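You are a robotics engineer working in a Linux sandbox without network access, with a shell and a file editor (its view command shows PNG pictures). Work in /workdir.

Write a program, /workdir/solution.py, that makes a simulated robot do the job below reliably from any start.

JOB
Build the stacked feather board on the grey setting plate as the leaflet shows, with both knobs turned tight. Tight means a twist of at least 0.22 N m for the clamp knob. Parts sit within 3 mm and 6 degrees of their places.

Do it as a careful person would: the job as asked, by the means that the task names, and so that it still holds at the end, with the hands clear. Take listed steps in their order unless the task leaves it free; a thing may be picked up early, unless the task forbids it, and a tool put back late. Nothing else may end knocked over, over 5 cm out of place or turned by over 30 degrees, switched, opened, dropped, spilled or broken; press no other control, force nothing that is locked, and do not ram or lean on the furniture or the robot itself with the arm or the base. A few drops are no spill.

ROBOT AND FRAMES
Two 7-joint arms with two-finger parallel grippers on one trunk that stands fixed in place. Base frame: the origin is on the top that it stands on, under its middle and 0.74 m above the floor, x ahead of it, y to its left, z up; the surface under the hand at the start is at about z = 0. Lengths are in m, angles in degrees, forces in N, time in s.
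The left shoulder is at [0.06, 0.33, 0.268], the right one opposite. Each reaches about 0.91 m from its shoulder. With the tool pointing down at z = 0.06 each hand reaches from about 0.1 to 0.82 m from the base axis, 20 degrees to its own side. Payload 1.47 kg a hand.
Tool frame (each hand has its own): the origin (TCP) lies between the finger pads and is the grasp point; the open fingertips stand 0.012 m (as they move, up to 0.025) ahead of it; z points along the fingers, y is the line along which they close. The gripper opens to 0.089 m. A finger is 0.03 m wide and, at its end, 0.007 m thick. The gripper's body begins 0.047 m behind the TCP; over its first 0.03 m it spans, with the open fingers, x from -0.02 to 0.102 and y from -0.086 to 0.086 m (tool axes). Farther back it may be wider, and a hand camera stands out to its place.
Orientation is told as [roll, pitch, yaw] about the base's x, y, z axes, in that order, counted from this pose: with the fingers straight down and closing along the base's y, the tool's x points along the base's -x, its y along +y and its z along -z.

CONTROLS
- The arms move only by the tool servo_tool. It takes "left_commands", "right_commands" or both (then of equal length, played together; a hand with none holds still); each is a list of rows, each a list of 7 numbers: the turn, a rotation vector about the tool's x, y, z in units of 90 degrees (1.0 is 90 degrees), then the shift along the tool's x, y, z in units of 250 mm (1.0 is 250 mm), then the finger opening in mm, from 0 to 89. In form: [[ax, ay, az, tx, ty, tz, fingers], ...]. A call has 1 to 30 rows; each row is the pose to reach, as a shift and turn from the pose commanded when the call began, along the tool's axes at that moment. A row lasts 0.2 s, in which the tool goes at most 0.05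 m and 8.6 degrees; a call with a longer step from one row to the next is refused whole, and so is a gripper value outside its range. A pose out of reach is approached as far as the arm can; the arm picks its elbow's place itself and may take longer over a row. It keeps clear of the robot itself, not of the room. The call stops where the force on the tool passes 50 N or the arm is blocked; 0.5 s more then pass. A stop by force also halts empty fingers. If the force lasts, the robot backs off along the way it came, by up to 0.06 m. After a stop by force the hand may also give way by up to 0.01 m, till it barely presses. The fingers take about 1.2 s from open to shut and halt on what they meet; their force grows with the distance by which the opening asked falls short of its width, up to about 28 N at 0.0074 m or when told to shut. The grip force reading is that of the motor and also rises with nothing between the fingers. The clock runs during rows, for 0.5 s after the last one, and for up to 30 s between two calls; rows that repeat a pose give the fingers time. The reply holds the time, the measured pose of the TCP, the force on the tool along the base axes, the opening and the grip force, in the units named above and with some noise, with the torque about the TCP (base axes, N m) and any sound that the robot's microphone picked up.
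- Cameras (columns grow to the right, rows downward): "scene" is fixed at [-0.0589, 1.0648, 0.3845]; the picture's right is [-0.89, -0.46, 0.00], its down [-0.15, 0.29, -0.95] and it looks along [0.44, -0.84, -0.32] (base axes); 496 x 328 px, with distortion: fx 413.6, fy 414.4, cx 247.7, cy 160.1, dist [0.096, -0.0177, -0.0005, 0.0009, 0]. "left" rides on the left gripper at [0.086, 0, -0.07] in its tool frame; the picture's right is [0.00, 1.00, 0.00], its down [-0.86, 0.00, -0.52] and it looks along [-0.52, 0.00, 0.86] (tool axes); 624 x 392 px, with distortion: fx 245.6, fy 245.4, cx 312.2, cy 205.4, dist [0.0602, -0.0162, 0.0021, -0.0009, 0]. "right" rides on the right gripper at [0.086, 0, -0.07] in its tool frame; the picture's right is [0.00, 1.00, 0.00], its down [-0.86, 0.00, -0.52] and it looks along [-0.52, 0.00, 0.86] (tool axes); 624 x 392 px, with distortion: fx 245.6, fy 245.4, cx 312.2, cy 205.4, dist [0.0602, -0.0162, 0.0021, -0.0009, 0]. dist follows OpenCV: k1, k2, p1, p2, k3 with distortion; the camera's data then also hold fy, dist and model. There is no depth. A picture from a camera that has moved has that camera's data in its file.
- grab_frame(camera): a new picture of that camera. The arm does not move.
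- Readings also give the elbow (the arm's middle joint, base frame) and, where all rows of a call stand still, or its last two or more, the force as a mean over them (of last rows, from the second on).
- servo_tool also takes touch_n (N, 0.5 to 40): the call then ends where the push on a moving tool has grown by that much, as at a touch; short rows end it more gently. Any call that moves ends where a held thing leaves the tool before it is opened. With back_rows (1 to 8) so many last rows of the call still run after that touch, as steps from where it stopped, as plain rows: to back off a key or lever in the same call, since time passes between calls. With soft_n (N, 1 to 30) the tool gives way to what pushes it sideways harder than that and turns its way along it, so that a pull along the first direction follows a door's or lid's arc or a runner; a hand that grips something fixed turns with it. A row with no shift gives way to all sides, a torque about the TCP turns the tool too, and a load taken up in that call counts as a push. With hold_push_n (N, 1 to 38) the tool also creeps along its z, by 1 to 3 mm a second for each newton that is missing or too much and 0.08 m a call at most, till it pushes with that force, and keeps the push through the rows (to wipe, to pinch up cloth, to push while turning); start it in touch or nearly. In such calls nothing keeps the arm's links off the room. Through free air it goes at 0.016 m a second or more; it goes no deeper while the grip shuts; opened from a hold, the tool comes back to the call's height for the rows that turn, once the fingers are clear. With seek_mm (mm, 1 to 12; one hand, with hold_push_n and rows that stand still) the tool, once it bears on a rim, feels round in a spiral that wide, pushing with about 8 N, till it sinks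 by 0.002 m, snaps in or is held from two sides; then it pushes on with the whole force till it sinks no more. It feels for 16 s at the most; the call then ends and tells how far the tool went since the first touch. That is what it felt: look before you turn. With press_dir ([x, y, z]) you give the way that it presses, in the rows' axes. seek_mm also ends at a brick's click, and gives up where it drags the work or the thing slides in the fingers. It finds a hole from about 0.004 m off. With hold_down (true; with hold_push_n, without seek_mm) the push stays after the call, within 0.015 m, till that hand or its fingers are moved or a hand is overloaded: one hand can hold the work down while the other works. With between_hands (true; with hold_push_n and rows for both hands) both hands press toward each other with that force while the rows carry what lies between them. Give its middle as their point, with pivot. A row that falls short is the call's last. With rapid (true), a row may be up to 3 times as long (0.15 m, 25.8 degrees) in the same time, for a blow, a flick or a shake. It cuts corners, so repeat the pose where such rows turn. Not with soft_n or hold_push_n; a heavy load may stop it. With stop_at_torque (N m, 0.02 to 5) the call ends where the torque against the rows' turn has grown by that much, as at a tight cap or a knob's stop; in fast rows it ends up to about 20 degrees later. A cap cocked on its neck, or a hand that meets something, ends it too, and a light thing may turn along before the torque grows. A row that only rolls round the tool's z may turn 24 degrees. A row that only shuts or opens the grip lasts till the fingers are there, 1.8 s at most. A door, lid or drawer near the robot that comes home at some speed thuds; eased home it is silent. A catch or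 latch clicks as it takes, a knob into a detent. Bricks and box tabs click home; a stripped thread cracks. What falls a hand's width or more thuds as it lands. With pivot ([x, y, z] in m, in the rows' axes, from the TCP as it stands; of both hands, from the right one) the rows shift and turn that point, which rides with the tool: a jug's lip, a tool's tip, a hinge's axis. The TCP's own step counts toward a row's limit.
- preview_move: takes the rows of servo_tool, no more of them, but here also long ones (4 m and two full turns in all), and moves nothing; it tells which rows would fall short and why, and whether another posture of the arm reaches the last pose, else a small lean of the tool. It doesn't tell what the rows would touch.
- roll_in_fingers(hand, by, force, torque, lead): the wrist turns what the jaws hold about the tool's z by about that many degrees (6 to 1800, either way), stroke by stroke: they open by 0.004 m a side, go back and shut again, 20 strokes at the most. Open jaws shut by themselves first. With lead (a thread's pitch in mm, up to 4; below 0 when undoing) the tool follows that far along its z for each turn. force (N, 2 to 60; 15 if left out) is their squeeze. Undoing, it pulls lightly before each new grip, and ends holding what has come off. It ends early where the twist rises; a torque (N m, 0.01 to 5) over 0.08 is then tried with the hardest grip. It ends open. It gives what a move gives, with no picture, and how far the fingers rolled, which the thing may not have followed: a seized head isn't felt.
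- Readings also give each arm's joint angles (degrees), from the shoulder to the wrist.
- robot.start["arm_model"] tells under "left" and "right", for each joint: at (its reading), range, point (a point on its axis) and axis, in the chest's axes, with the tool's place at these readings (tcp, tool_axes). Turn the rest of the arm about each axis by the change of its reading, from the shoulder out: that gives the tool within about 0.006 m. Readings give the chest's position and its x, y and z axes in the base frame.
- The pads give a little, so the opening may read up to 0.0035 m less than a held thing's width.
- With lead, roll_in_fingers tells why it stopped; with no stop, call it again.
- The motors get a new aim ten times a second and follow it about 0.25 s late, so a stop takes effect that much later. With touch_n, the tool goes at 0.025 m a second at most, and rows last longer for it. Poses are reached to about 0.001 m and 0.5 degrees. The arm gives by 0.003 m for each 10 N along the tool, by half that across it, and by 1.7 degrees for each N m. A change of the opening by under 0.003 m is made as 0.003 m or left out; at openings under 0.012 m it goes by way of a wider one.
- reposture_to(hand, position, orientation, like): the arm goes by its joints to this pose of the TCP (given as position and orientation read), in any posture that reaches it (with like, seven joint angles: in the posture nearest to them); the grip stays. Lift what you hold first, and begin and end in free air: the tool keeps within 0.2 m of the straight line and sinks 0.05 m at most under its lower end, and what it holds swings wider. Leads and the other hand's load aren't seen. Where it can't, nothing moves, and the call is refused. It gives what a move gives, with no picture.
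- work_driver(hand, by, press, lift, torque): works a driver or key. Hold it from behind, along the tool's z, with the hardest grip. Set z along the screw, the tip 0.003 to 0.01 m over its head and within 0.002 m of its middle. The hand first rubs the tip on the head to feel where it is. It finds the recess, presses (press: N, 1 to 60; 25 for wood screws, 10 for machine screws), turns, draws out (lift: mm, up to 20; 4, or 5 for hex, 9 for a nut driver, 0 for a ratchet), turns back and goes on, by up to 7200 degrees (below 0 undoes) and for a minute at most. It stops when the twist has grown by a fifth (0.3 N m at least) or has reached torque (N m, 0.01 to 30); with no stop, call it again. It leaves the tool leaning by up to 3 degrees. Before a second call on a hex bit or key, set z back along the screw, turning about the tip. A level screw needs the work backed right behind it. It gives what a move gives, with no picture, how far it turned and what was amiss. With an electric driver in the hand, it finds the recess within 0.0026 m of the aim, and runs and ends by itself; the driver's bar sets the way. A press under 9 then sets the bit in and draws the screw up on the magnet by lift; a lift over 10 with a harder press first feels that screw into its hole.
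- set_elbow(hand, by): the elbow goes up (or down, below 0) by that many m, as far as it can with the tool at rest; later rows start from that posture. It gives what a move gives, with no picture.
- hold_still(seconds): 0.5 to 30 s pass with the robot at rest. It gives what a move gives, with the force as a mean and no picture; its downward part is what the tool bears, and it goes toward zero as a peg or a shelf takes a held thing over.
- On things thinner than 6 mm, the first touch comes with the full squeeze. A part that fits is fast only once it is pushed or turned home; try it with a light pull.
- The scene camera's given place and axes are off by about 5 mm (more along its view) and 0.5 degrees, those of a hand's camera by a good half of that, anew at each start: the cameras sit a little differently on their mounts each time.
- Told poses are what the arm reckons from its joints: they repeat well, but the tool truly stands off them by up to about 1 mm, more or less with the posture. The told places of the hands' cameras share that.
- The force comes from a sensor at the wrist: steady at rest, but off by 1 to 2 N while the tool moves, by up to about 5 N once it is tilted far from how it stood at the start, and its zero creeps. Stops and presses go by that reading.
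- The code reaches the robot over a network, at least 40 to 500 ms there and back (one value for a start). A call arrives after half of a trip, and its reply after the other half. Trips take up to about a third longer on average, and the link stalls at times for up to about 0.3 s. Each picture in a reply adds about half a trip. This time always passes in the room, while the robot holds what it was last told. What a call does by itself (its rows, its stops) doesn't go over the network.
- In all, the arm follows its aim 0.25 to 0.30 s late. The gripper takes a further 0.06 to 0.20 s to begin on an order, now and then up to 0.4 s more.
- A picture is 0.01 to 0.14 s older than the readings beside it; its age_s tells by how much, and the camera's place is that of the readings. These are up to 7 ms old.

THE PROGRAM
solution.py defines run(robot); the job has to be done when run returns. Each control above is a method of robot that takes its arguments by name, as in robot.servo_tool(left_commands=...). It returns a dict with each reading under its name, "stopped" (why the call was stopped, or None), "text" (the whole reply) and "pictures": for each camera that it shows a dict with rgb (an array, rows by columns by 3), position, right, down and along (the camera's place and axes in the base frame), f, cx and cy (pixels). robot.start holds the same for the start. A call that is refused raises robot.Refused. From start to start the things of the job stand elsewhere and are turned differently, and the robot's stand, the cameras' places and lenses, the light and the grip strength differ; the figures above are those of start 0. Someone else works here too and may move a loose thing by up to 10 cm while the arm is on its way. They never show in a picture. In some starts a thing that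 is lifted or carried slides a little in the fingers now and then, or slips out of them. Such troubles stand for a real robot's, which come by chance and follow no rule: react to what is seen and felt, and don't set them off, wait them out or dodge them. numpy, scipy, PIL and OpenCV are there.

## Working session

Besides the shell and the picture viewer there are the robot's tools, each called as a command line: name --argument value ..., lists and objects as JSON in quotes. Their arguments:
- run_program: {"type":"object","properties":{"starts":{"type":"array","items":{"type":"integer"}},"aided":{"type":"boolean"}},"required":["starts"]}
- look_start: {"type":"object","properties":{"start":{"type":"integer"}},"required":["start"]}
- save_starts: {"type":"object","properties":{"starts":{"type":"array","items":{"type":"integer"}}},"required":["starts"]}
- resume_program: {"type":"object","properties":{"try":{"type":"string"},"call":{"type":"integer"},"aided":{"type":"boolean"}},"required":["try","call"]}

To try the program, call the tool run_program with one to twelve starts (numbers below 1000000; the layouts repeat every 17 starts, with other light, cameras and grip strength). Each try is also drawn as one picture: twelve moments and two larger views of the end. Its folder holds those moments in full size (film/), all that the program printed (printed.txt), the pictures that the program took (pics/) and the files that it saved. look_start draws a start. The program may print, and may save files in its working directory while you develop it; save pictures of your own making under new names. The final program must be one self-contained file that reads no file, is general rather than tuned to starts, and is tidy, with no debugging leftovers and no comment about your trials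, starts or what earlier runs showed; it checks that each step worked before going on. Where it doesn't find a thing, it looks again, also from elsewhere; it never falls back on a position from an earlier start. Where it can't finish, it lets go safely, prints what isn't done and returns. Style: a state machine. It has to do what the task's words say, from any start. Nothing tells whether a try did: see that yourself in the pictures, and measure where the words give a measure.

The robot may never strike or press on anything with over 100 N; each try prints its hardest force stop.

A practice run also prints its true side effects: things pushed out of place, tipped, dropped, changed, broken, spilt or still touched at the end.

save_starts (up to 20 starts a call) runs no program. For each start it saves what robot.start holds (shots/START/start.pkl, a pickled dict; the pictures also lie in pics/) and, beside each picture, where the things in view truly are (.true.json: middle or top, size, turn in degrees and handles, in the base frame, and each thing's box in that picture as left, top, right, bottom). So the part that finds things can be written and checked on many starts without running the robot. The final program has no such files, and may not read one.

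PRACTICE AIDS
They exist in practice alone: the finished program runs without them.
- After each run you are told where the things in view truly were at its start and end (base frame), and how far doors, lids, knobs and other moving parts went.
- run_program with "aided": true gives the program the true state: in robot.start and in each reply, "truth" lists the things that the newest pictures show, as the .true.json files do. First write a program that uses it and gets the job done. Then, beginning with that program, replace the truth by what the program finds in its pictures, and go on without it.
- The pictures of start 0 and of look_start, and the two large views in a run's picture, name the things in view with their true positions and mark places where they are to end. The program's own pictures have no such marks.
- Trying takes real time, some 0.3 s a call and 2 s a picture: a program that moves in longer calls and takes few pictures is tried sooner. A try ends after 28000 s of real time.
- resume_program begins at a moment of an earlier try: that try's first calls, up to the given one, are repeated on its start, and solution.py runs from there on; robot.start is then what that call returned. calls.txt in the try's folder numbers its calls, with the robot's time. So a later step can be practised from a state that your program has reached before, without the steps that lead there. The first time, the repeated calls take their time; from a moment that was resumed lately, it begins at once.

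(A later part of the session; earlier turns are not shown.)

View /workdir/runs/038_start61/film.png

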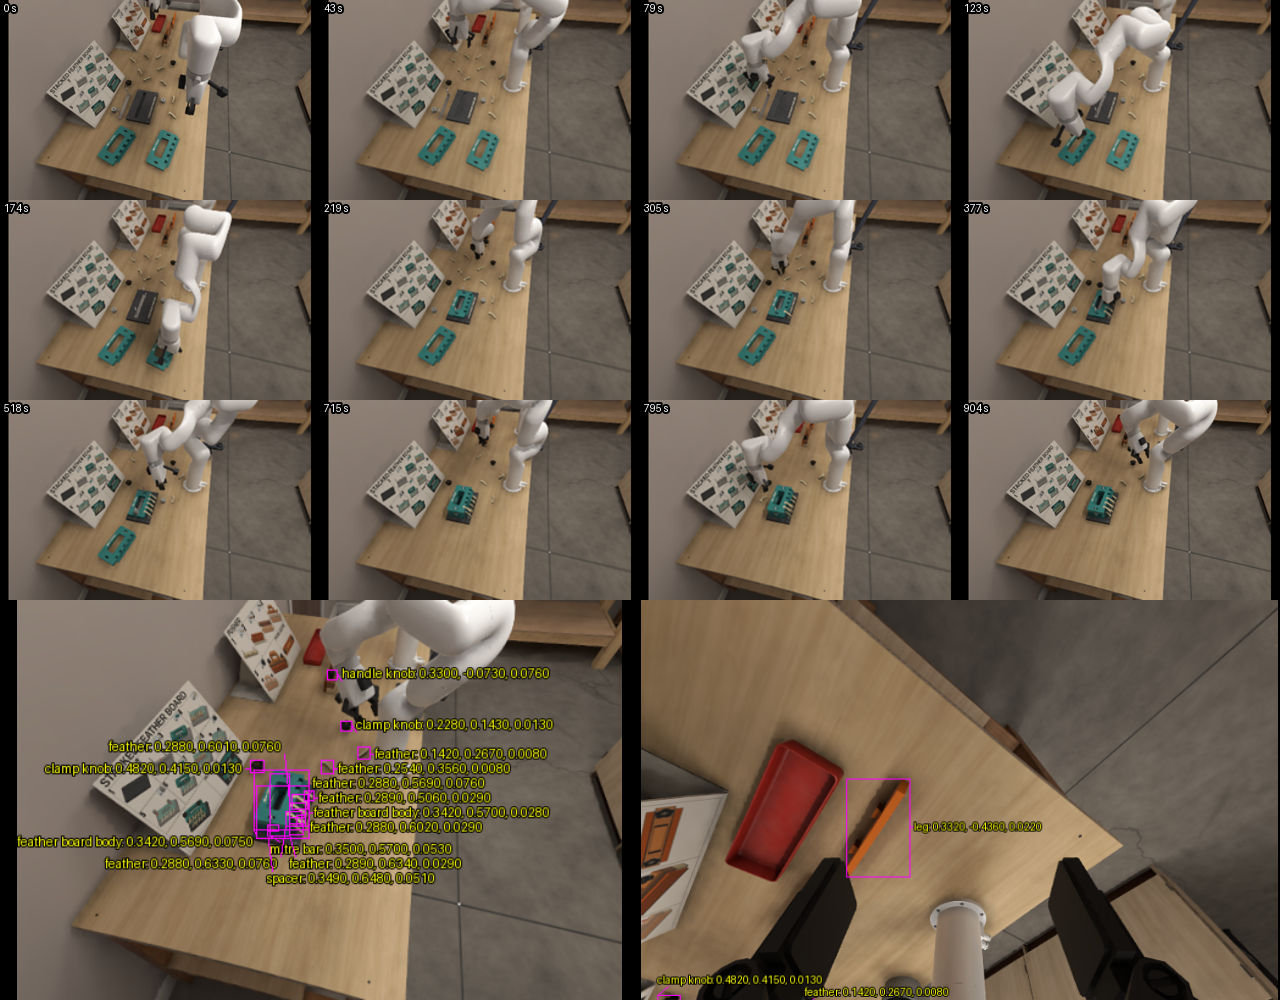

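```bash
cd /workdir; cp solution.py /tmp/final_038.py; cp -r src /tmp/src_038; cat build.py; cat src/f_plan.py | sed -n 1,215p
```

```text
"""build.py final | dev [stop=N] [resume=RUN:CALL] [state=NAME] [extra=FILE]"""
import glob,sys,base64,zlib,os
src=''.join(open(f).read() for f in sorted(glob.glob('/workdir/src/[a-z]_*.py')))
opt=dict(a.split('=') for a in sys.argv[2:])
if sys.argv[1]=='final':
    src=''.join(l for l in src.splitlines(True) if not l.rstrip().endswith('#dbg'))
else:
    if 'stop' in opt: src+=f"\nSTOP_AT={opt['stop']}\n"
    if 'cap' in opt: src+=f"\nCAP={opt['cap']}\n"
    if 'state' in opt: src+=f"\nRESUME_STATE={opt['state']!r}\n"
    if 'resume' in opt:
        r,c=opt['resume'].split(':'); f=min(glob.glob(f"/workdir/runs/{r}*/state_{c}.pkl"),key=len)
        src+='\nRESUME=%r\n'%base64.b64encode(zlib.compress(open(f,'rb').read(),9)).decode()
    src+=open('/workdir/dev/debug.py').read()
    if 'extra' in opt: src+=open(opt['extra']).read()
open('/workdir/solution.py','w').write(src); compile(src,'solution.py','exec'); print(len(src.splitlines()),'lines')


# ------------------------------------------------------------------ ways to hold the parts

HOVER = 0.17


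class Hold:
    """The fingertips at x, y, z (mm) of a part, the tool leaning about the line along which they close.

    z is the height of the tips' lower corners; `by_corner` puts these over x, y, not the tips' middles.
    `frame` is the tool's pose on the part, `landing` its pose over the place where the part is put down.
    In a hold that is not `exact` the part may turn as the jaws shut, and prove narrower than `width`."""

    def __init__(self, x, y, z, yaw, width, lean, cost=0.0, by_corner=False, spare=16):
        tip = flat(x * MM, y * MM, z * MM, yaw) @ DOWN @ pose(turn=(0, lean, 0))
        corner = tip[:3, 0] * -0.015 * np.sign(lean)
        self.frame = pose(-corner * (by_corner, by_corner, 1)) @ tip @ pose((0, 0, -tip_reach(width)))
        self.width, self.opening, self.cost = width, width + spare, cost + abs(lean) / 10
        self.landing, self.exact = self.frame, True

    def clears(self, boxes):
        """Whether the open fingers come down past the part's own bulk."""
        return all(Solids(boxes).gap(carried(raised(self.frame, height), hand_balls(self.opening))) > 0.003
                   for height in (0, 0.006, 0.012))


def knob_holds(leans):
    """Each jaw lies on one lobe, which puts the knob's axis midway between them."""
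    return [Hold(0, 0, 9, yaw, 41, lean) for yaw in range(0, 360, 36) for lean in leans]


def rail_holds(xs, leans):
    return [Hold(x, y, 5.5, yaw, width, lean, cost + abs(x) / 20) for y, width, cost in ((-32.5, 33, 0), (37, 22, 0.3))
            for yaw in (0, 180) for x in xs for lean in leans]


def feather_holds(leans):
    """By the tail, by the head, from end to end, and aslant over the tail, which swings into line as the jaws shut."""
    return [hold for turn, lean in itertools.product((0, 180), leans) for hold in (
        Hold(-12.25, -23.2, 2.5, 60 + turn, 7.8, lean), Hold(0, 12.4, 2.5, 75 + turn, 15.7, lean, 1, by_corner=True),
        Hold(-7, -12.1, 2.5, 150 + turn, 58.5, lean, 3, by_corner=abs(lean) > 20, spare=10),
        *[Hold(-13.3, -25, 2.5, 60 + turn + skew, 7.8, lean, 5, spare=34) for skew in (35, -35)])
        if hold.clears(FEATHER.bulk)]


LEANS = (0, 15, -15, 28, -28, 40, -40, 50, -50)
FITTING_HOLDS = {  # holds in which a part can be fitted
    BAR: [Hold(-25, 0, 4, 0, 19, 0), Hold(25, 0, 4, 180, 19, 0)],
    BODY: rail_holds((0, -15, 15), (0,)),
    FEATHER: [Hold(-12.25, -23.2, 2, 240, 7.8, 0), Hold(-13.25, -24.9, 2, 240, 7.8, -12, 2)],
    SPACER: [Hold(0, 0, 10, yaw, 28, 0) for yaw in range(0, 360, 30)],
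    KNOB: knob_holds((0,)),
}
SHIFTING_HOLDS = {  # holds in which a part can be put elsewhere on the table
    BAR: [Hold(side * 25, 0, 2, 90 + side * 90, 19, lean) for side in (1, -1) for lean in (0, 12)] + [
        Hold(x, 0, 60, yaw, 8, lean, 4) for x in STUD_X for yaw in (90, 270) for lean in LEANS[:7]],
    BODY: rail_holds((0, -25, 25), LEANS[:5]),
    FEATHER: feather_holds(LEANS),
    SPACER: [Hold(0, 0, 6, yaw, 28, lean) for yaw in range(0, 360, 30) for lean in LEANS],
    KNOB: knob_holds(LEANS),
}


# Where a fallen part can be gripped: a point (mm) and a direction in its own frame, its width there, how steep
# that direction may lie, and through how many degrees the part may be left to topple when it is put down.
Grip = collections.namedtuple("Grip", "point across width slope topple", defaults=(0.45, 0))
GRIPS = {
    BAR: [Grip((0, 0, 4.5), UP, 9), Grip((0, 0, 4.5), (0, 1, 0), 19),
          *[Grip((x, 0, 36), (1, 0, 0), 8) for x in STUD_X]],
    BODY: [Grip((0, 37, 9.5), (0, 1, 0), 22), Grip((0, -32.5, 9.5), (0, 1, 0), 33)],
    FEATHER: [Grip((0, 6, 8), UP, 16, topple=67), Grip((-13, -24.5, 8), UP, 16, topple=67),
              Grip((-12.25, -23.2, 8), (0.866, -0.5, 0), 7.8), Grip((-7, -12.1, 8), (0.5, 0.866, 0), 58.5, 0.1)],
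    SPACER: [Grip((0, 0, 14), UP, 28), Grip((-9, 0, 14), UP, 28),
             *[Grip((0, 0, 14), flat(0, 0, 0, yaw)[:3, 0], 28, 0.14) for yaw in range(0, 180, 15)]],
    KNOB: [Grip(apply(flat(0, 0, 0, yaw), (6.8, 0, 18)), flat(0, 0, 0, yaw)[:3, 1], 41, 0.3)
           for yaw in range(0, 360, 72)],
}
# How the fingers take a grip: their depth below it, offset along it and spare opening (mm), and the cost of that.
BITES = ((12, 0, 16, 0), (2, 0, 10, 8), (2, 9, 10, 10), (2, -9, 10, 10))
MOST_TILT = 52


def upright(shape, T):
    return (abs(T[2, 2]) if shape is SPACER else T[2, 2]) > 0.99


def fallen_holds(part):
    """For each rest into which one swing of the hand brings a fallen part: its pose there, and the holds.

    The hand swings about the line along which the jaws close, so that neither finger gets under the part."""
    skin, holds = SKINS[part.shape][:, :3], []
    floor = part.floor / MM
    for grip, turn, lean, (depth, aside, spare, cost) in itertools.product(
            GRIPS[part.shape], (90, -90), (*LEANS, 58), BITES):
        (x, y, z), axis = apply(part.pose, np.array(grip.point) * MM) / MM, part.pose[:3, :3] @ grip.across
        if abs(axis[2]) < grip.slope:
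            tips, yaw = max(floor + 2, z - depth), np.degrees(np.arctan2(axis[1], axis[0])) + turn
            hold = Hold(x - aside * axis[1], y + aside * axis[0], tips, yaw, grip.width, lean, cost,
                        by_corner=z - tips < 10, spare=spare)
            if hold.clears(part.boxes()):
                hold.frame = inv(part.pose) @ hold.frame
                holds.append((grip, hold))
    for rest in RESTS[part.shape]:
        lying, fitting = swing(rest, -UP), []
        lying[2, 3] = -apply(lying, skin)[:, 2].min()
        for grip, hold in holds:
            tool, hold = lying @ hold.frame, copy.copy(hold)
            back = turn_of(swing(tool[:3, 2], -UP))
            short = max(0, norm(back) - MOST_TILT)
            if short <= grip.topple and abs(tool[2, 1]) < 0.45:
                released = pose(turn=back * short / (short + MOST_TILT)) @ lying
                released = raised(released, -apply(released, skin)[:, 2].min())
                balls = carried(released @ hold.frame, hand_balls(hold.width))
                fall = max(0, (1.25 * balls[:, 3] - balls[:, 2]).max())
                hold.landing = raised(released, fall) @ hold.frame
                hold.cost += (tilt_of(hold.landing) + 2 * short) / 10 + fall / 0.005 + abs(tool[2, 1]) * 10
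                fitting.append(hold)
        if fitting:
            yield lying, fitting


def pinches(part, lying):
    """Holds near the top of a part, across whatever the jaws meet there, to put it down as it now lies."""
    skin, holds = SKINS[part.shape], []
    points, normals = apply(part.pose, skin[:, :3]) / MM, skin[:, 3:] @ part.pose[:3, :3].T
    for depth, yaw, aside in itertools.product((5, 9, 13), range(0, 360, 15), (0, 9, -9)):
        z = max(points[:, 2].max() - depth, part.floor / MM + 2)
        above = points[:, 2] > z
        axes = flat(*points[above].mean(0), yaw) @ flat(aside, 0)
        along, across, _ = apply(inv(axes), points).T
        met = above & (np.abs(along) < 15)
        ends = np.array([across[met].min(initial=99), across[met].max(initial=-99)])
        if 5 < ends[1] - ends[0] < 64:
            square = min((side * normals[met & (np.abs(across - end) < 1.5)] @ axes[:3, 1]).max()
                         for side, end in zip((-1, 1), ends))
            cost = np.ptp(ends) / 8 + (13 - depth) / 2 + abs(aside) / 3 + 20 * (1 - square)
            for lean in LEANS[:7]:
                hold = Hold(*apply(axes, (0, ends.mean(), 0))[:2], z, yaw, round(np.ptp(ends)), lean, cost, True, 12)
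                hold.frame, hold.exact = inv(part.pose) @ hold.frame, False
                hold.landing = lying @ hold.frame
                holds.append(hold)
    return holds


def load_balls(shape, in_hand):
    """A held part as balls in the tool's frame."""
    corners = np.array(list(itertools.product((-1, 0, 1), (-1, 1), (-1, 1))))
    return np.vstack([np.column_stack([apply(in_hand @ T, corners * half), np.full(len(corners), rounding + 0.008)])
                      for T, half, rounding in shape.bulk])


# ------------------------------------------------------------------ planning moves

# A way down to a goal: the pose and joint angles above it, the least gap on the way, and whether
# the arm has to fold up, swing its elbow or turn its wrist so far that it may fall short.
Reach = collections.namedtuple("Reach", "goal hover joints gap strained")


class Planner:
    """Finds postures and routes for one arm among given boxes."""

    def __init__(self, chain, boxes):
        self.chain, self.room, self.room_and_foot = chain, Solids(boxes), Solids(boxes + chain.column(22))

    def hand_gap(self, T, balls):
        balls = carried(T, balls)
        above_table = (balls[:, 2] - balls[:, 3])[balls[:, 3] > 0.01].min()
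        return min(self.room_and_foot.gap(balls), above_table)

    def links_clear(self, joints):
        return self.chain.allows(joints) and self.room.gap(self.chain.balls(joints)[1]) > 0.005

    def stance(self, goal, above=()):
        """Joint angles at the last of the poses `above`, from which the tool can go through them to the goal.

        Also tells whether that strains the arm."""
        for swing in (0, 15, -15, 30, -30, 45, -45):
            joints = low = self.chain.posture(goal, swing)
            for T in above:
                joints = self.chain.follow(joints, T) if self.links_clear(joints) else None
            if self.links_clear(joints):
                return joints, low[3] > 175 or abs(swing) > 15 or abs(joints[2]) > 60 or abs(joints[4]) > 80
        return None, True

    def reach(self, goal, opening, least=0.003):
        """A straight way down to the goal with the fingers at this opening, or None."""
        height = max(HOVER - goal[2, 3], 0.06)
        gap = min(self.hand_gap(raised(goal, share * height), hand_balls(opening))
                  for share in (0, 0.05, 0.1, 0.2, 0.35, 0.5, 0.75, 1))
        above = [raised(goal, share * height) for share in (0.25, 0.5, 0.75, 1)]
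        joints, strained = self.stance(goal, above) if gap > least else (None, True)
        return None if joints is None else Reach(goal, above[-1], joints, gap, strained)

    def route(self, start, end, balls, detours):
        """The joint angles to stop at on a clear way from start to end with at least so many detours, or None."""
        def drawn_in(joints):
            T = self.chain.forward(joints)[0]
            out = T[:2, 3] - self.chain.base
            bearing = np.clip(np.arctan2(out[1], out[0]), -1.1, 1.1)
            place = self.chain.base + 0.34 * np.array([np.cos(bearing), np.sin(bearing)])
            return self.chain.follow(joints, flat(*place, 0.27, yaw_of(T @ DOWN)) @ DOWN, 0)

        def gap(joints):
            T, links = self.chain.balls(joints)
            return min(self.hand_gap(T, balls), self.room.gap(links))

        least = min(0.02, gap(start), gap(end)) - 0.004
        for via in ([], [(start + end) / 2], [start], [end], [start, end]):
            stops = [start, *map(drawn_in, via), end]
            if len(via) >= detours and all(map(self.chain.allows, stops[1:-1])) and all(
                    gap(joints) > least for a, b in zip(stops, stops[1:]) for joints in np.linspace(a, b, 20)):
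                return [stop for a, b in zip(stops, stops[1:])
                        for stop in np.linspace(a, b, 2 + int(abs(a[0] - b[0]) / 75))[1:]]
        return None
```

View /workdir/runs/038_start69/film.png

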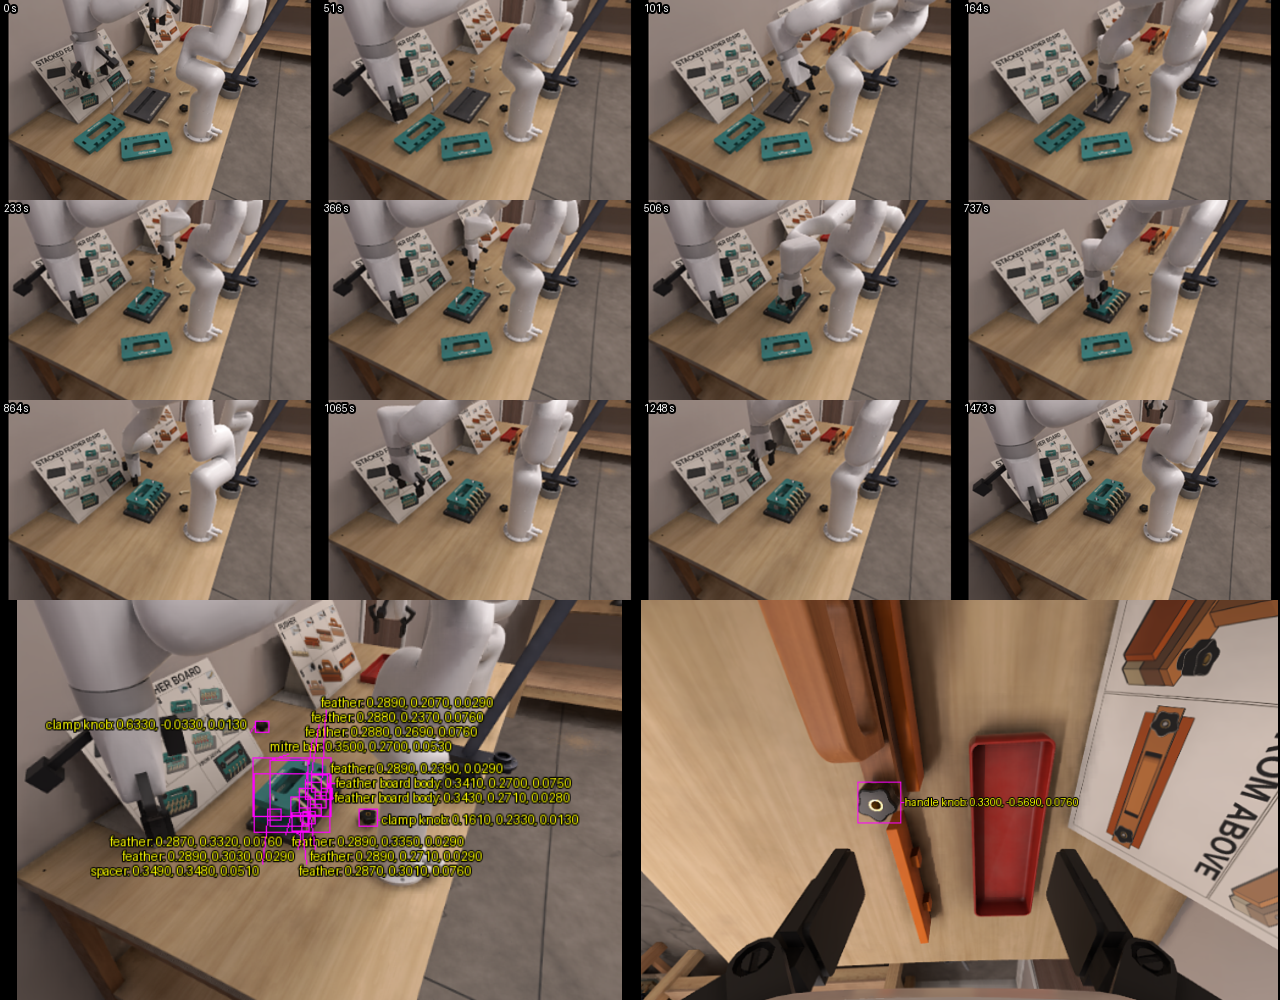

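```bash
cd /workdir; ls runs/038_start69/pics | grep png | tr '\n' ' ' | cut -c1-3000; echo; cat dev/lib.py | head -80; cat dev/debug.py
```

```text
000_left.png 000_right.png 000_scene.png 007_left.png 010_left.png 013_left.png 015_left.png 018_left.png 020_left.png 022_left.png 026_left.png 028_left.png 031_left.png 038_right.png 041_right.png 044_right.png 047_right.png 050_right.png 058_left.png 063_left.png 078_left.png 083_left.png 087_left.png 095_left.png 106_left.png 110_left.png 115_left.png 122_left.png 134_left.png 141_right.png 145_right.png 153_right.png 163_right.png 167_right.png 172_right.png 179_right.png 189_right.png 193_right.png 197_right.png 204_right.png 224_right.png 228_right.png 232_right.png 239_right.png 249_right.png 257_right.png 264_right.png 270_right.png 278_right.png 293_right.png 297_right.png 301_right.png 308_right.png 316_right.png 329_right.png 333_right.png 337_right.png 344_right.png 353_right.png 357_right.png 362_right.png 368_right.png 376_right.png 381_right.png 385_right.png 391_right.png 402_right.png 409_left.png 413_left.png 420_left.png 427_left.png 431_left.png 435_left.png 441_left.png 449_left.png 453_left.png 457_left.png 463_left.png 471_left.png 476_left.png 480_left.png 487_left.png 495_left.png 500_left.png 504_left.png 510_left.png 520_left.png 524_left.png 528_left.png 535_left.png 539_left.png 544_left.png 549_left.png 554_left.png 563_left.png 567_left.png 571_left.png 577_left.png 584_left.png 588_left.png 592_left.png 599_left.png 607_left.png 611_left.png 615_left.png 620_left.png 623_left.png 625_left.png 628_left.png 630_left.png 633_left.png 636_left.png 638_left.png 640_left.png 642_left.png 644_left.png 646_left.png 648_left.png 652_left.png 654_left.png 656_left.png 658_left.png 660_left.png 662_left.png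 667_right.png 670_right.png 672_right.png 674_right.png 676_right.png 679_right.png 683_left.png 685_left.png 687_left.png 689_left.png 691_left.png 693_left.png 696_right.png 699_right.png 703_right.png 707_right.png 710_right.png 712_right.png 716_right.png 725_right.png 728_right.png 730_right.png 732_right.png 735_left.png 738_left.png 740_left.png 742_left.png 745_left.png 748_left.png 750_left.png 752_left.png 754_left.png 756_left.png 758_left.png 760_left.png 763_left.png 765_left.png 768_left.png 770_left.png 772_left.png 774_left.png 778_right.png 781_right.png 783_right.png 785_right.png 787_right.png 789_right.png 793_left.png 795_left.png 797_left.png 800_left.png 802_left.png 804_left.png 807_right.png 810_right.png 814_right.png 817_right.png 819_right.png 821_right.png 825_right.png 835_right.png 838_right.png 840_right.png 842_right.png 

import glob,pickle,json,time,sys
exec(''.join(open(f).read() for f in sorted(glob.glob('/workdir/src/[a-z]_*.py'))))
np.set_printoptions(precision=3,suppress=True,linewidth=170)
def load(f): return pickle.load(open(f,'rb'))
_a=np.radians(31.1); CAM=np.eye(4); CAM[:3,:3]=np.array([[0,1,0],[-np.cos(_a),0,-np.sin(_a)],[-np.sin(_a),0,np.cos(_a)]]).T; CAM[:3,3]=[0.086,0,-0.07]
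def mkview(p,g=88.8): return View(p,camera_frame(p)@inv(CAM),CAM,g)
OFF={'feather':(-0.008,-0.0115),'feather board body':(0,-0.007),'clamp knob':(0.002,0),'spacer':(0,0),'mitre bar':(0,0)}
SH={'feather':FEATHER,'feather board body':BODY,'clamp knob':KNOB,'spacer':SPACER,'mitre bar':BAR}
def true_pose(t): return flat(t['centre'][0],t['centre'][1],t['foot_top_z'][0],t['yaw'])@flat(-OFF[t['name']][0],-OFF[t['name']][1])
def overlay(v,items,k=2.0,crop=None,mask=False,gamma=1.0):
    im=v.rgb[...,::-1].copy()
    if mask: im[v.hidden]=im[v.hidden]*0.7+[40,0,40]
    im=cv2.resize((255*(im/255)**gamma).clip(0,255).astype(np.uint8),None,fx=k,fy=k,interpolation=cv2.INTER_CUBIC)
    for P,col in items:
        for u in v.project(P): cv2.circle(im,tuple(int(x) for x in ((u+0.5)*k-0.5)*16),12,col,-1,cv2.LINE_AA,4)
    if crop: im=im[int(crop[1]*k):int(crop[3]*k),int(crop[0]*k):int(crop[2]*k)]
    return im[::-1,::-1]
def sheet(ims,n,name='a'):
    ims=list(ims)
    while len(ims)%n: ims.append(ims[0]*0)
    cv2.imwrite(f'/workdir/v/{name}.png',np.vstack([np.hstack(ims[i:i+n]) for i in range(0,len(ims),n)]))
class Fake:
    def __init__(s,start): s.start=start
def survey(s):
    d=load(sorted(glob.glob(f'/workdir/runs/00[789]_start{s}/survey.pkl'))[-1])
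    arms={h:Arm(Fake(d['start']),h) for h in ('left','right')}
    truth={}
    for w in d['views']:
        arms[w['hand']].pose=w['pose']; w['view']=arms[w['hand']].view_of(w['pic'])
    for t in sum([w['truth'] or [] for w in d['views']],list(d['start'].get('truth',[]))):
        truth[(t['name'],tuple(np.round(t['centre'],3)))]=t
    return d,arms,list(truth.values())
SN={s.name:s for s in (PLATE,BAR,BODY,FEATHER,SPACER,KNOB)}
def views(run):
    L=load(sorted(glob.glob(f"/workdir/runs/{run}*/views.pkl"),key=len)[0])
    for w in L:
        w['view']=View(dict(rgb=w['rgb'],f=w['focal'][0],fy=w['focal'][1],cx=w['centre'][0],cy=w['centre'][1],dist=w['dist']),w['tool'],w['mount'],w['gap'])
    return L
def show(w,k=1.25,crop=None,gamma=0.8,mask=False):
    sh=SN[w['shape']] if 'shape' in w else STEPS[w['step']].shape; it=[]
    if 'held' in w: it.append((apply(w['held'],sh.edges[:,:3]),(0,0,255)))
    elif w['in_hand'] is not None: it.append((apply(w['tool']@w['in_hand'],sh.edges[:,:3]),(0,255,255)))
    if 'base' in w: it.append((apply(w['base'],(BODY if sh is FEATHER else PLATE).edges[:,:3]),(255,0,0)))
    im=np.ascontiguousarray(overlay(w['view'],it,k,crop,mask,gamma)); cv2.putText(im,f"{w['tag']} s{w['step']} c{w['call']}",(5,15),0,0.5,(255,255,255)); return im
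def state(run,call):
    class U(pickle.Unpickler):
        def persistent_load(s,k): return None if k=='robot' else SN[k[6:]] if k.startswith('shape:') else globals()[k[6:]]
    j=U(open(sorted(glob.glob(f"/workdir/runs/{run}*/state_{call}.pkl"),key=len)[0],'rb')).load()[0]
    j.bench.feet=[TRUNK]+[b for a in j.arms for b in a.chain.column()]; j.handy=getattr(j,'handy',set()); j.sightings=[]; return j
def pic(run,pat,mount=None,gap=88):
    out=[]
    for f in sorted(glob.glob(f'/workdir/runs/{run}*/pics/{pat}.png')):
        p=json.load(open(f[:-4]+'.json')); p['rgb']=cv2.imread(f)[...,::-1]; out.append((f,mkview(p,gap)))
    return out
def benchmap(b,extra=(),k=700):
    im=np.full((int(0.85*k),int(1.7*k),3),255,np.uint8)
    px=lambda P: np.stack([(0.9-P[...,1])*k,(0.85-P[...,0])*k],-1).round().astype(np.int32)
    u=px(b.cells[b.bare]); ok=(u[:,0]>=0)&(u[:,0]<im.shape[1])&(u[:,1]>=0)&(u[:,1]<im.shape[0]); 
    for q in u[ok]: cv2.circle(im,tuple(map(int,q)),2,(190,220,235),-1)
    for boxes,col in ((b.fixtures,(0,0,255)),([x for p in b.loose for x in p.boxes()],(0,120,0)),([x for p in b.built for x in p.boxes()],(200,0,0))):
        for box in boxes: cv2.polylines(im,[cv2.convexHull(px(corners_of(box)))],True,col,1)
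    for P in extra: cv2.circle(im,tuple(map(int,px(np.array(P)))),5,(255,0,255),2)
    return im
Part.fallen=False
def find_plate(views): return best_of([p for v in views for p in detect(v,PLATE,ahead_of(v),0.3)],0)


import pickle, os, sys, traceback
np.set_printoptions(precision=2, suppress=True, linewidth=200)
CALLS = [0]; SAVED = []; STOP_AT = globals().get('STOP_AT')
SHAPES = {s.name: s for s in (PLATE, BAR, BODY, FEATHER, SPACER, KNOB)}
Shape.__reduce__ = lambda s: (shape_named, (s.name,))
def shape_named(n): return SHAPES[n]
class Counting:
    def __init__(s, r): s.r = r; s.start = r.start; s.Refused = r.Refused; s.last = r.start; s.truth = None
    def __getattr__(s, n):
        f = getattr(s.r, n)
        def g(**k):
            out = f(**k)
            CALLS[0] += 1
            if 't' in out: s.last = out
            if out.get('truth'): s.truth = out['truth']
            return out
        return g
class P(pickle.Pickler):
    def persistent_id(s, o):
        if isinstance(o, Counting): return 'robot'
        if isinstance(o, Shape): return 'shape:' + o.name
        if isinstance(o, type) and globals().get(o.__name__) is o and o.__module__ == Job.__module__: return 'class:' + o.__name__
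def debug_state(job, state):
    n = state.__name__
    if n in ('choose', 'line_up', 'start_thread') or n.startswith('recover'):
        if n != 'line_up': print(f'[{n} call {CALLS[0]} t {job.robot.last["t"]:.0f}]')
        v = job.views; job.views = []
        with open(f'state_{CALLS[0]}.pkl', 'wb') as f: P(f).dump((job, n, CALLS[0]))
        job.views = v
    if CALLS[0] > globals().get('CAP', 1500): raise SystemExit
    if STOP_AT and n == 'choose' and len(job.placed) >= STOP_AT: raise SystemExit
def debug_save(job, view, tag, **more):
    SAVED.append(dict(tag=tag, call=CALLS[0], step=STEPS.index(job.step) if job.step else -1, rgb=view.rgb.astype(np.uint8), focal=view.focal, centre=view.centre, dist=view.dist, tool=view.tool, mount=view.mount.copy(), gap=job.plan.arm.gap if job.plan else 89,
        in_hand=job.in_hand, target=job.plan.target if job.plan else None, built=[(p.shape.name, p.pose) for p in job.bench.built], loose=[(p.shape.name, p.pose) for p in job.bench.loose], plate=job.plate, truth=job.robot.truth, **more))
def debug_look(job, arm, tag, **more):
    debug_save(job, arm.look(), tag, shape=job.plan.part.shape.name, **more)
def run(robot):
    robot = Counting(robot)
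    sys.stdout = open('log.txt', 'w', buffering=1)
    try:
        if globals().get('RESUME'):
            class U(pickle.Unpickler):
                def persistent_load(s, k): return robot if k == 'robot' else SHAPES[k[6:]] if k.startswith('shape:') else globals()[k[6:]]
            import io, base64, zlib
            job, n, CALLS[0] = U(io.BytesIO(zlib.decompress(base64.b64decode(RESUME)))).load()
            job.run(getattr(job, globals().get('RESUME_STATE') or n))
        else:
            job = Job(robot); job.run(job.seek_plate)
    except SystemExit: pass
    except Exception: traceback.print_exc(file=sys.stdout)
    pickle.dump(SAVED, open('views.pkl', 'wb'))
    sys.stdout = sys.__stdout__
```

```bash
cd /workdir; sed -n '490,625p' runs/038_start69/calls.txt | awk '{printf "%s:%s ", $1, substr($4,1,5)} END{print ""}'; cat > dev/strip.py <<'E'
import sys,cv2,numpy as np,glob
run=sys.argv[1]; n=int(sys.argv[2]); k=float(sys.argv[3])
ims=[]
for c in sys.argv[4:]:
    f=glob.glob(f'/workdir/runs/{run}/pics/{int(c):03d}_*.png')[0]
    im=cv2.imread(f)[::-1,::-1]; im=np.ascontiguousarray(cv2.resize((255*(im/255)**0.8).astype(np.uint8),None,fx=k,fy=k,interpolation=cv2.INTER_AREA if k<1 else cv2.INTER_CUBIC))
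    cv2.putText(im,f.split('/')[-1][:-4],(5,15),0,0.5,(255,255,255)); ims.append(im)
while len(ims)%n: ims.append(ims[0]*0)
cv2.imwrite('/workdir/v/a.png',np.vstack([np.hstack(ims[i:i+n]) for i in range(0,len(ims),n)]))
E
python dev/strip.py 038_start69 4 0.7 476 480 487 495 500 504 510 520 524 528 535 539 544 549 554 563
```

```text
490:servo 491:servo 492:grab_ 493:servo 494:servo 495:servo 496:servo 497:grab_ 498:servo 499:servo 500:servo 501:servo 502:grab_ 503:servo 504:servo 505:servo 506:servo 507:servo 508:servo 509:servo 510:grab_ 511:repos 512:previ 513:servo 514:grab_ 515:previ 516:servo 517:servo 518:grab_ 519:servo 520:servo 521:servo 522:repos 523:servo 524:grab_ 525:servo 526:servo 527:servo 528:servo 529:servo 530:servo 531:grab_ 532:repos 533:previ 534:servo 535:grab_ 536:previ 537:servo 538:servo 539:grab_ 540:servo 541:servo 542:servo 543:repos 544:servo 545:grab_ 546:servo 547:servo 548:servo 549:servo 550:servo 551:servo 552:servo 553:grab_ 554:repos 555:previ 556:servo 557:grab_ 558:previ 559:servo 560:servo 561:grab_ 562:servo 563:servo 564:servo 565:servo 566:grab_ 567:repos 568:servo 569:grab_ 570:repos 571:grab_ 572:repos 573:grab_ 574:repos 575:grab_ 576:repos 577:repos 578:grab_ 579:repos 580:repos 581:grab_ 582:repos 583:grab_ 584:repos 585:grab_ 586:repos 587:grab_ 588:repos 589:grab_ 590:repos 591:grab_ 592:repos 593:grab_ 594:repos 595:repos 596:grab_ 597:repos 598:grab_ 599:repos 600:grab_ 601:repos 602:grab_ 603:repos 604:grab_ 605:repos 606:grab_ 607:repos 608:repos 609:repos 610:servo 611:grab_ 612:repos 613:repos 614:grab_ 615:repos 616:grab_ 617:repos 618:grab_ 619:repos 620:grab_ 621:repos 622:grab_ 623:repos 624:repos 625:repos 
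```

View /workdir/v/a.png

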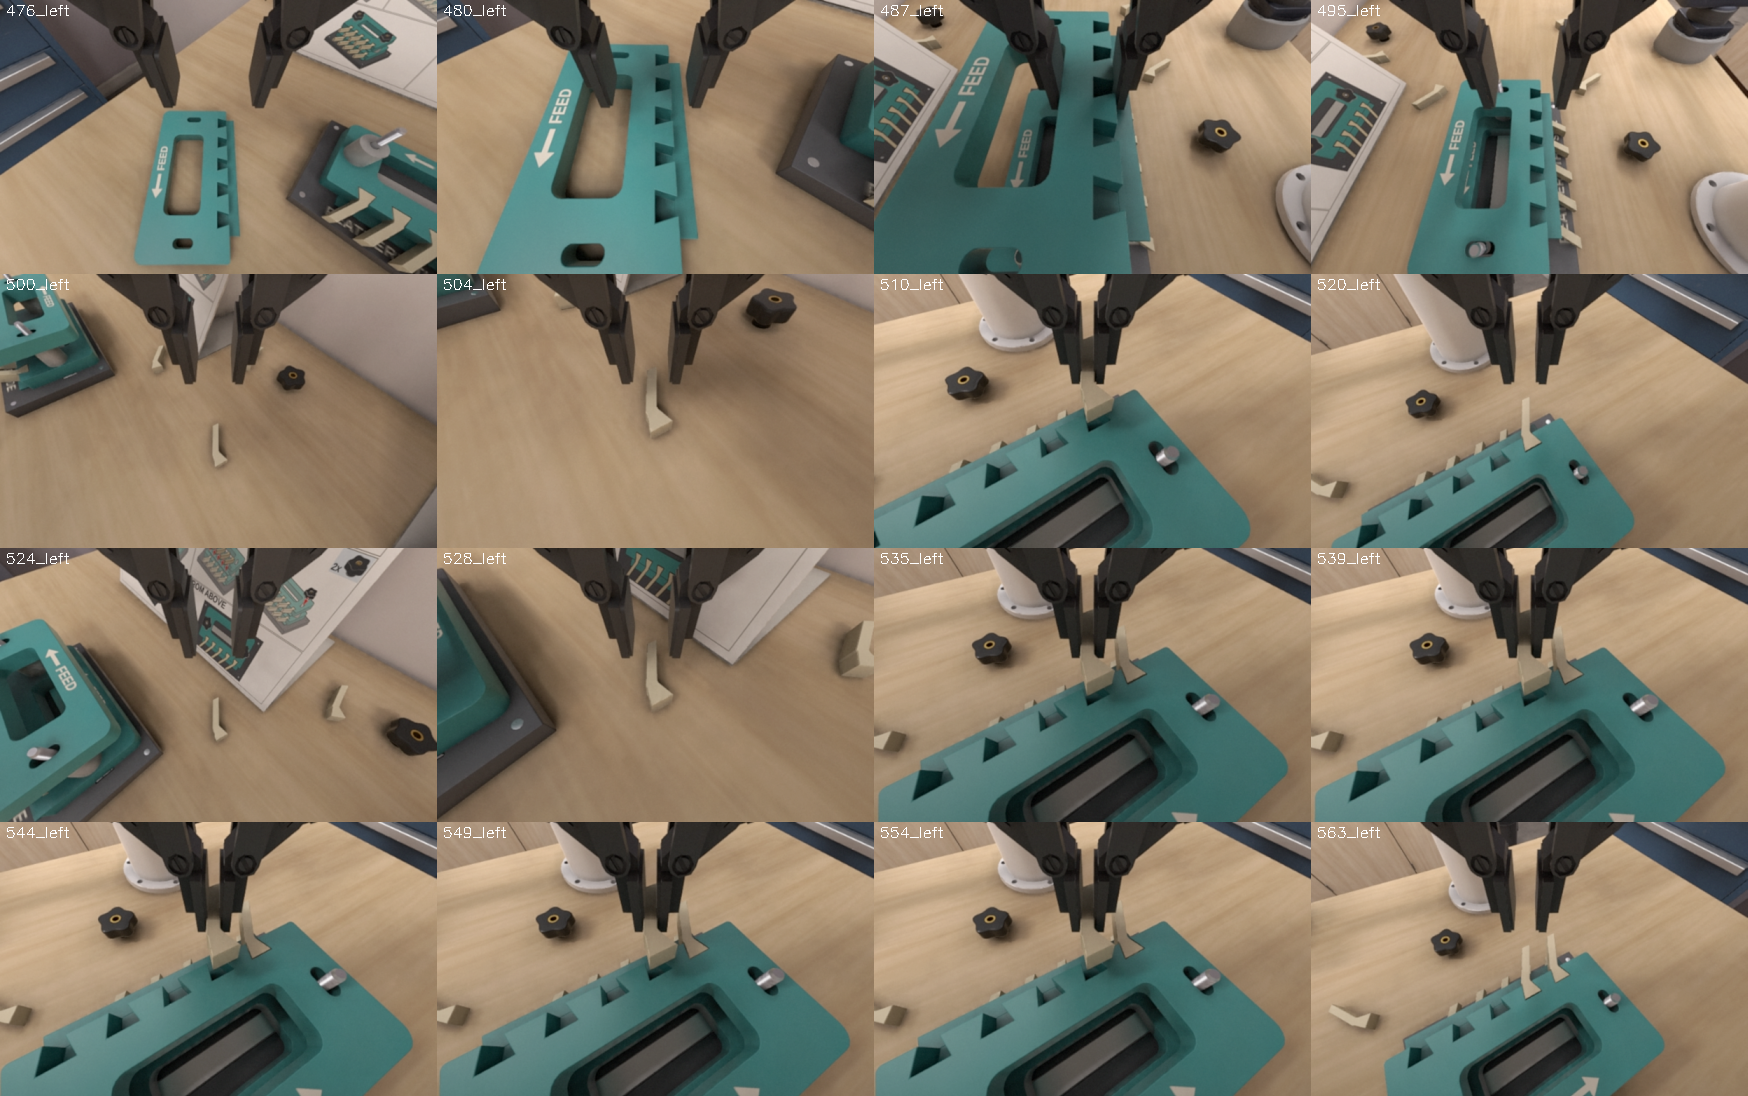

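```bash
cd /workdir; python dev/strip.py 038_start69 4 0.7 567 571 577 584 588 592 599 607 611 615 620 623 625 628 630 633
```

```text
(no output)
```

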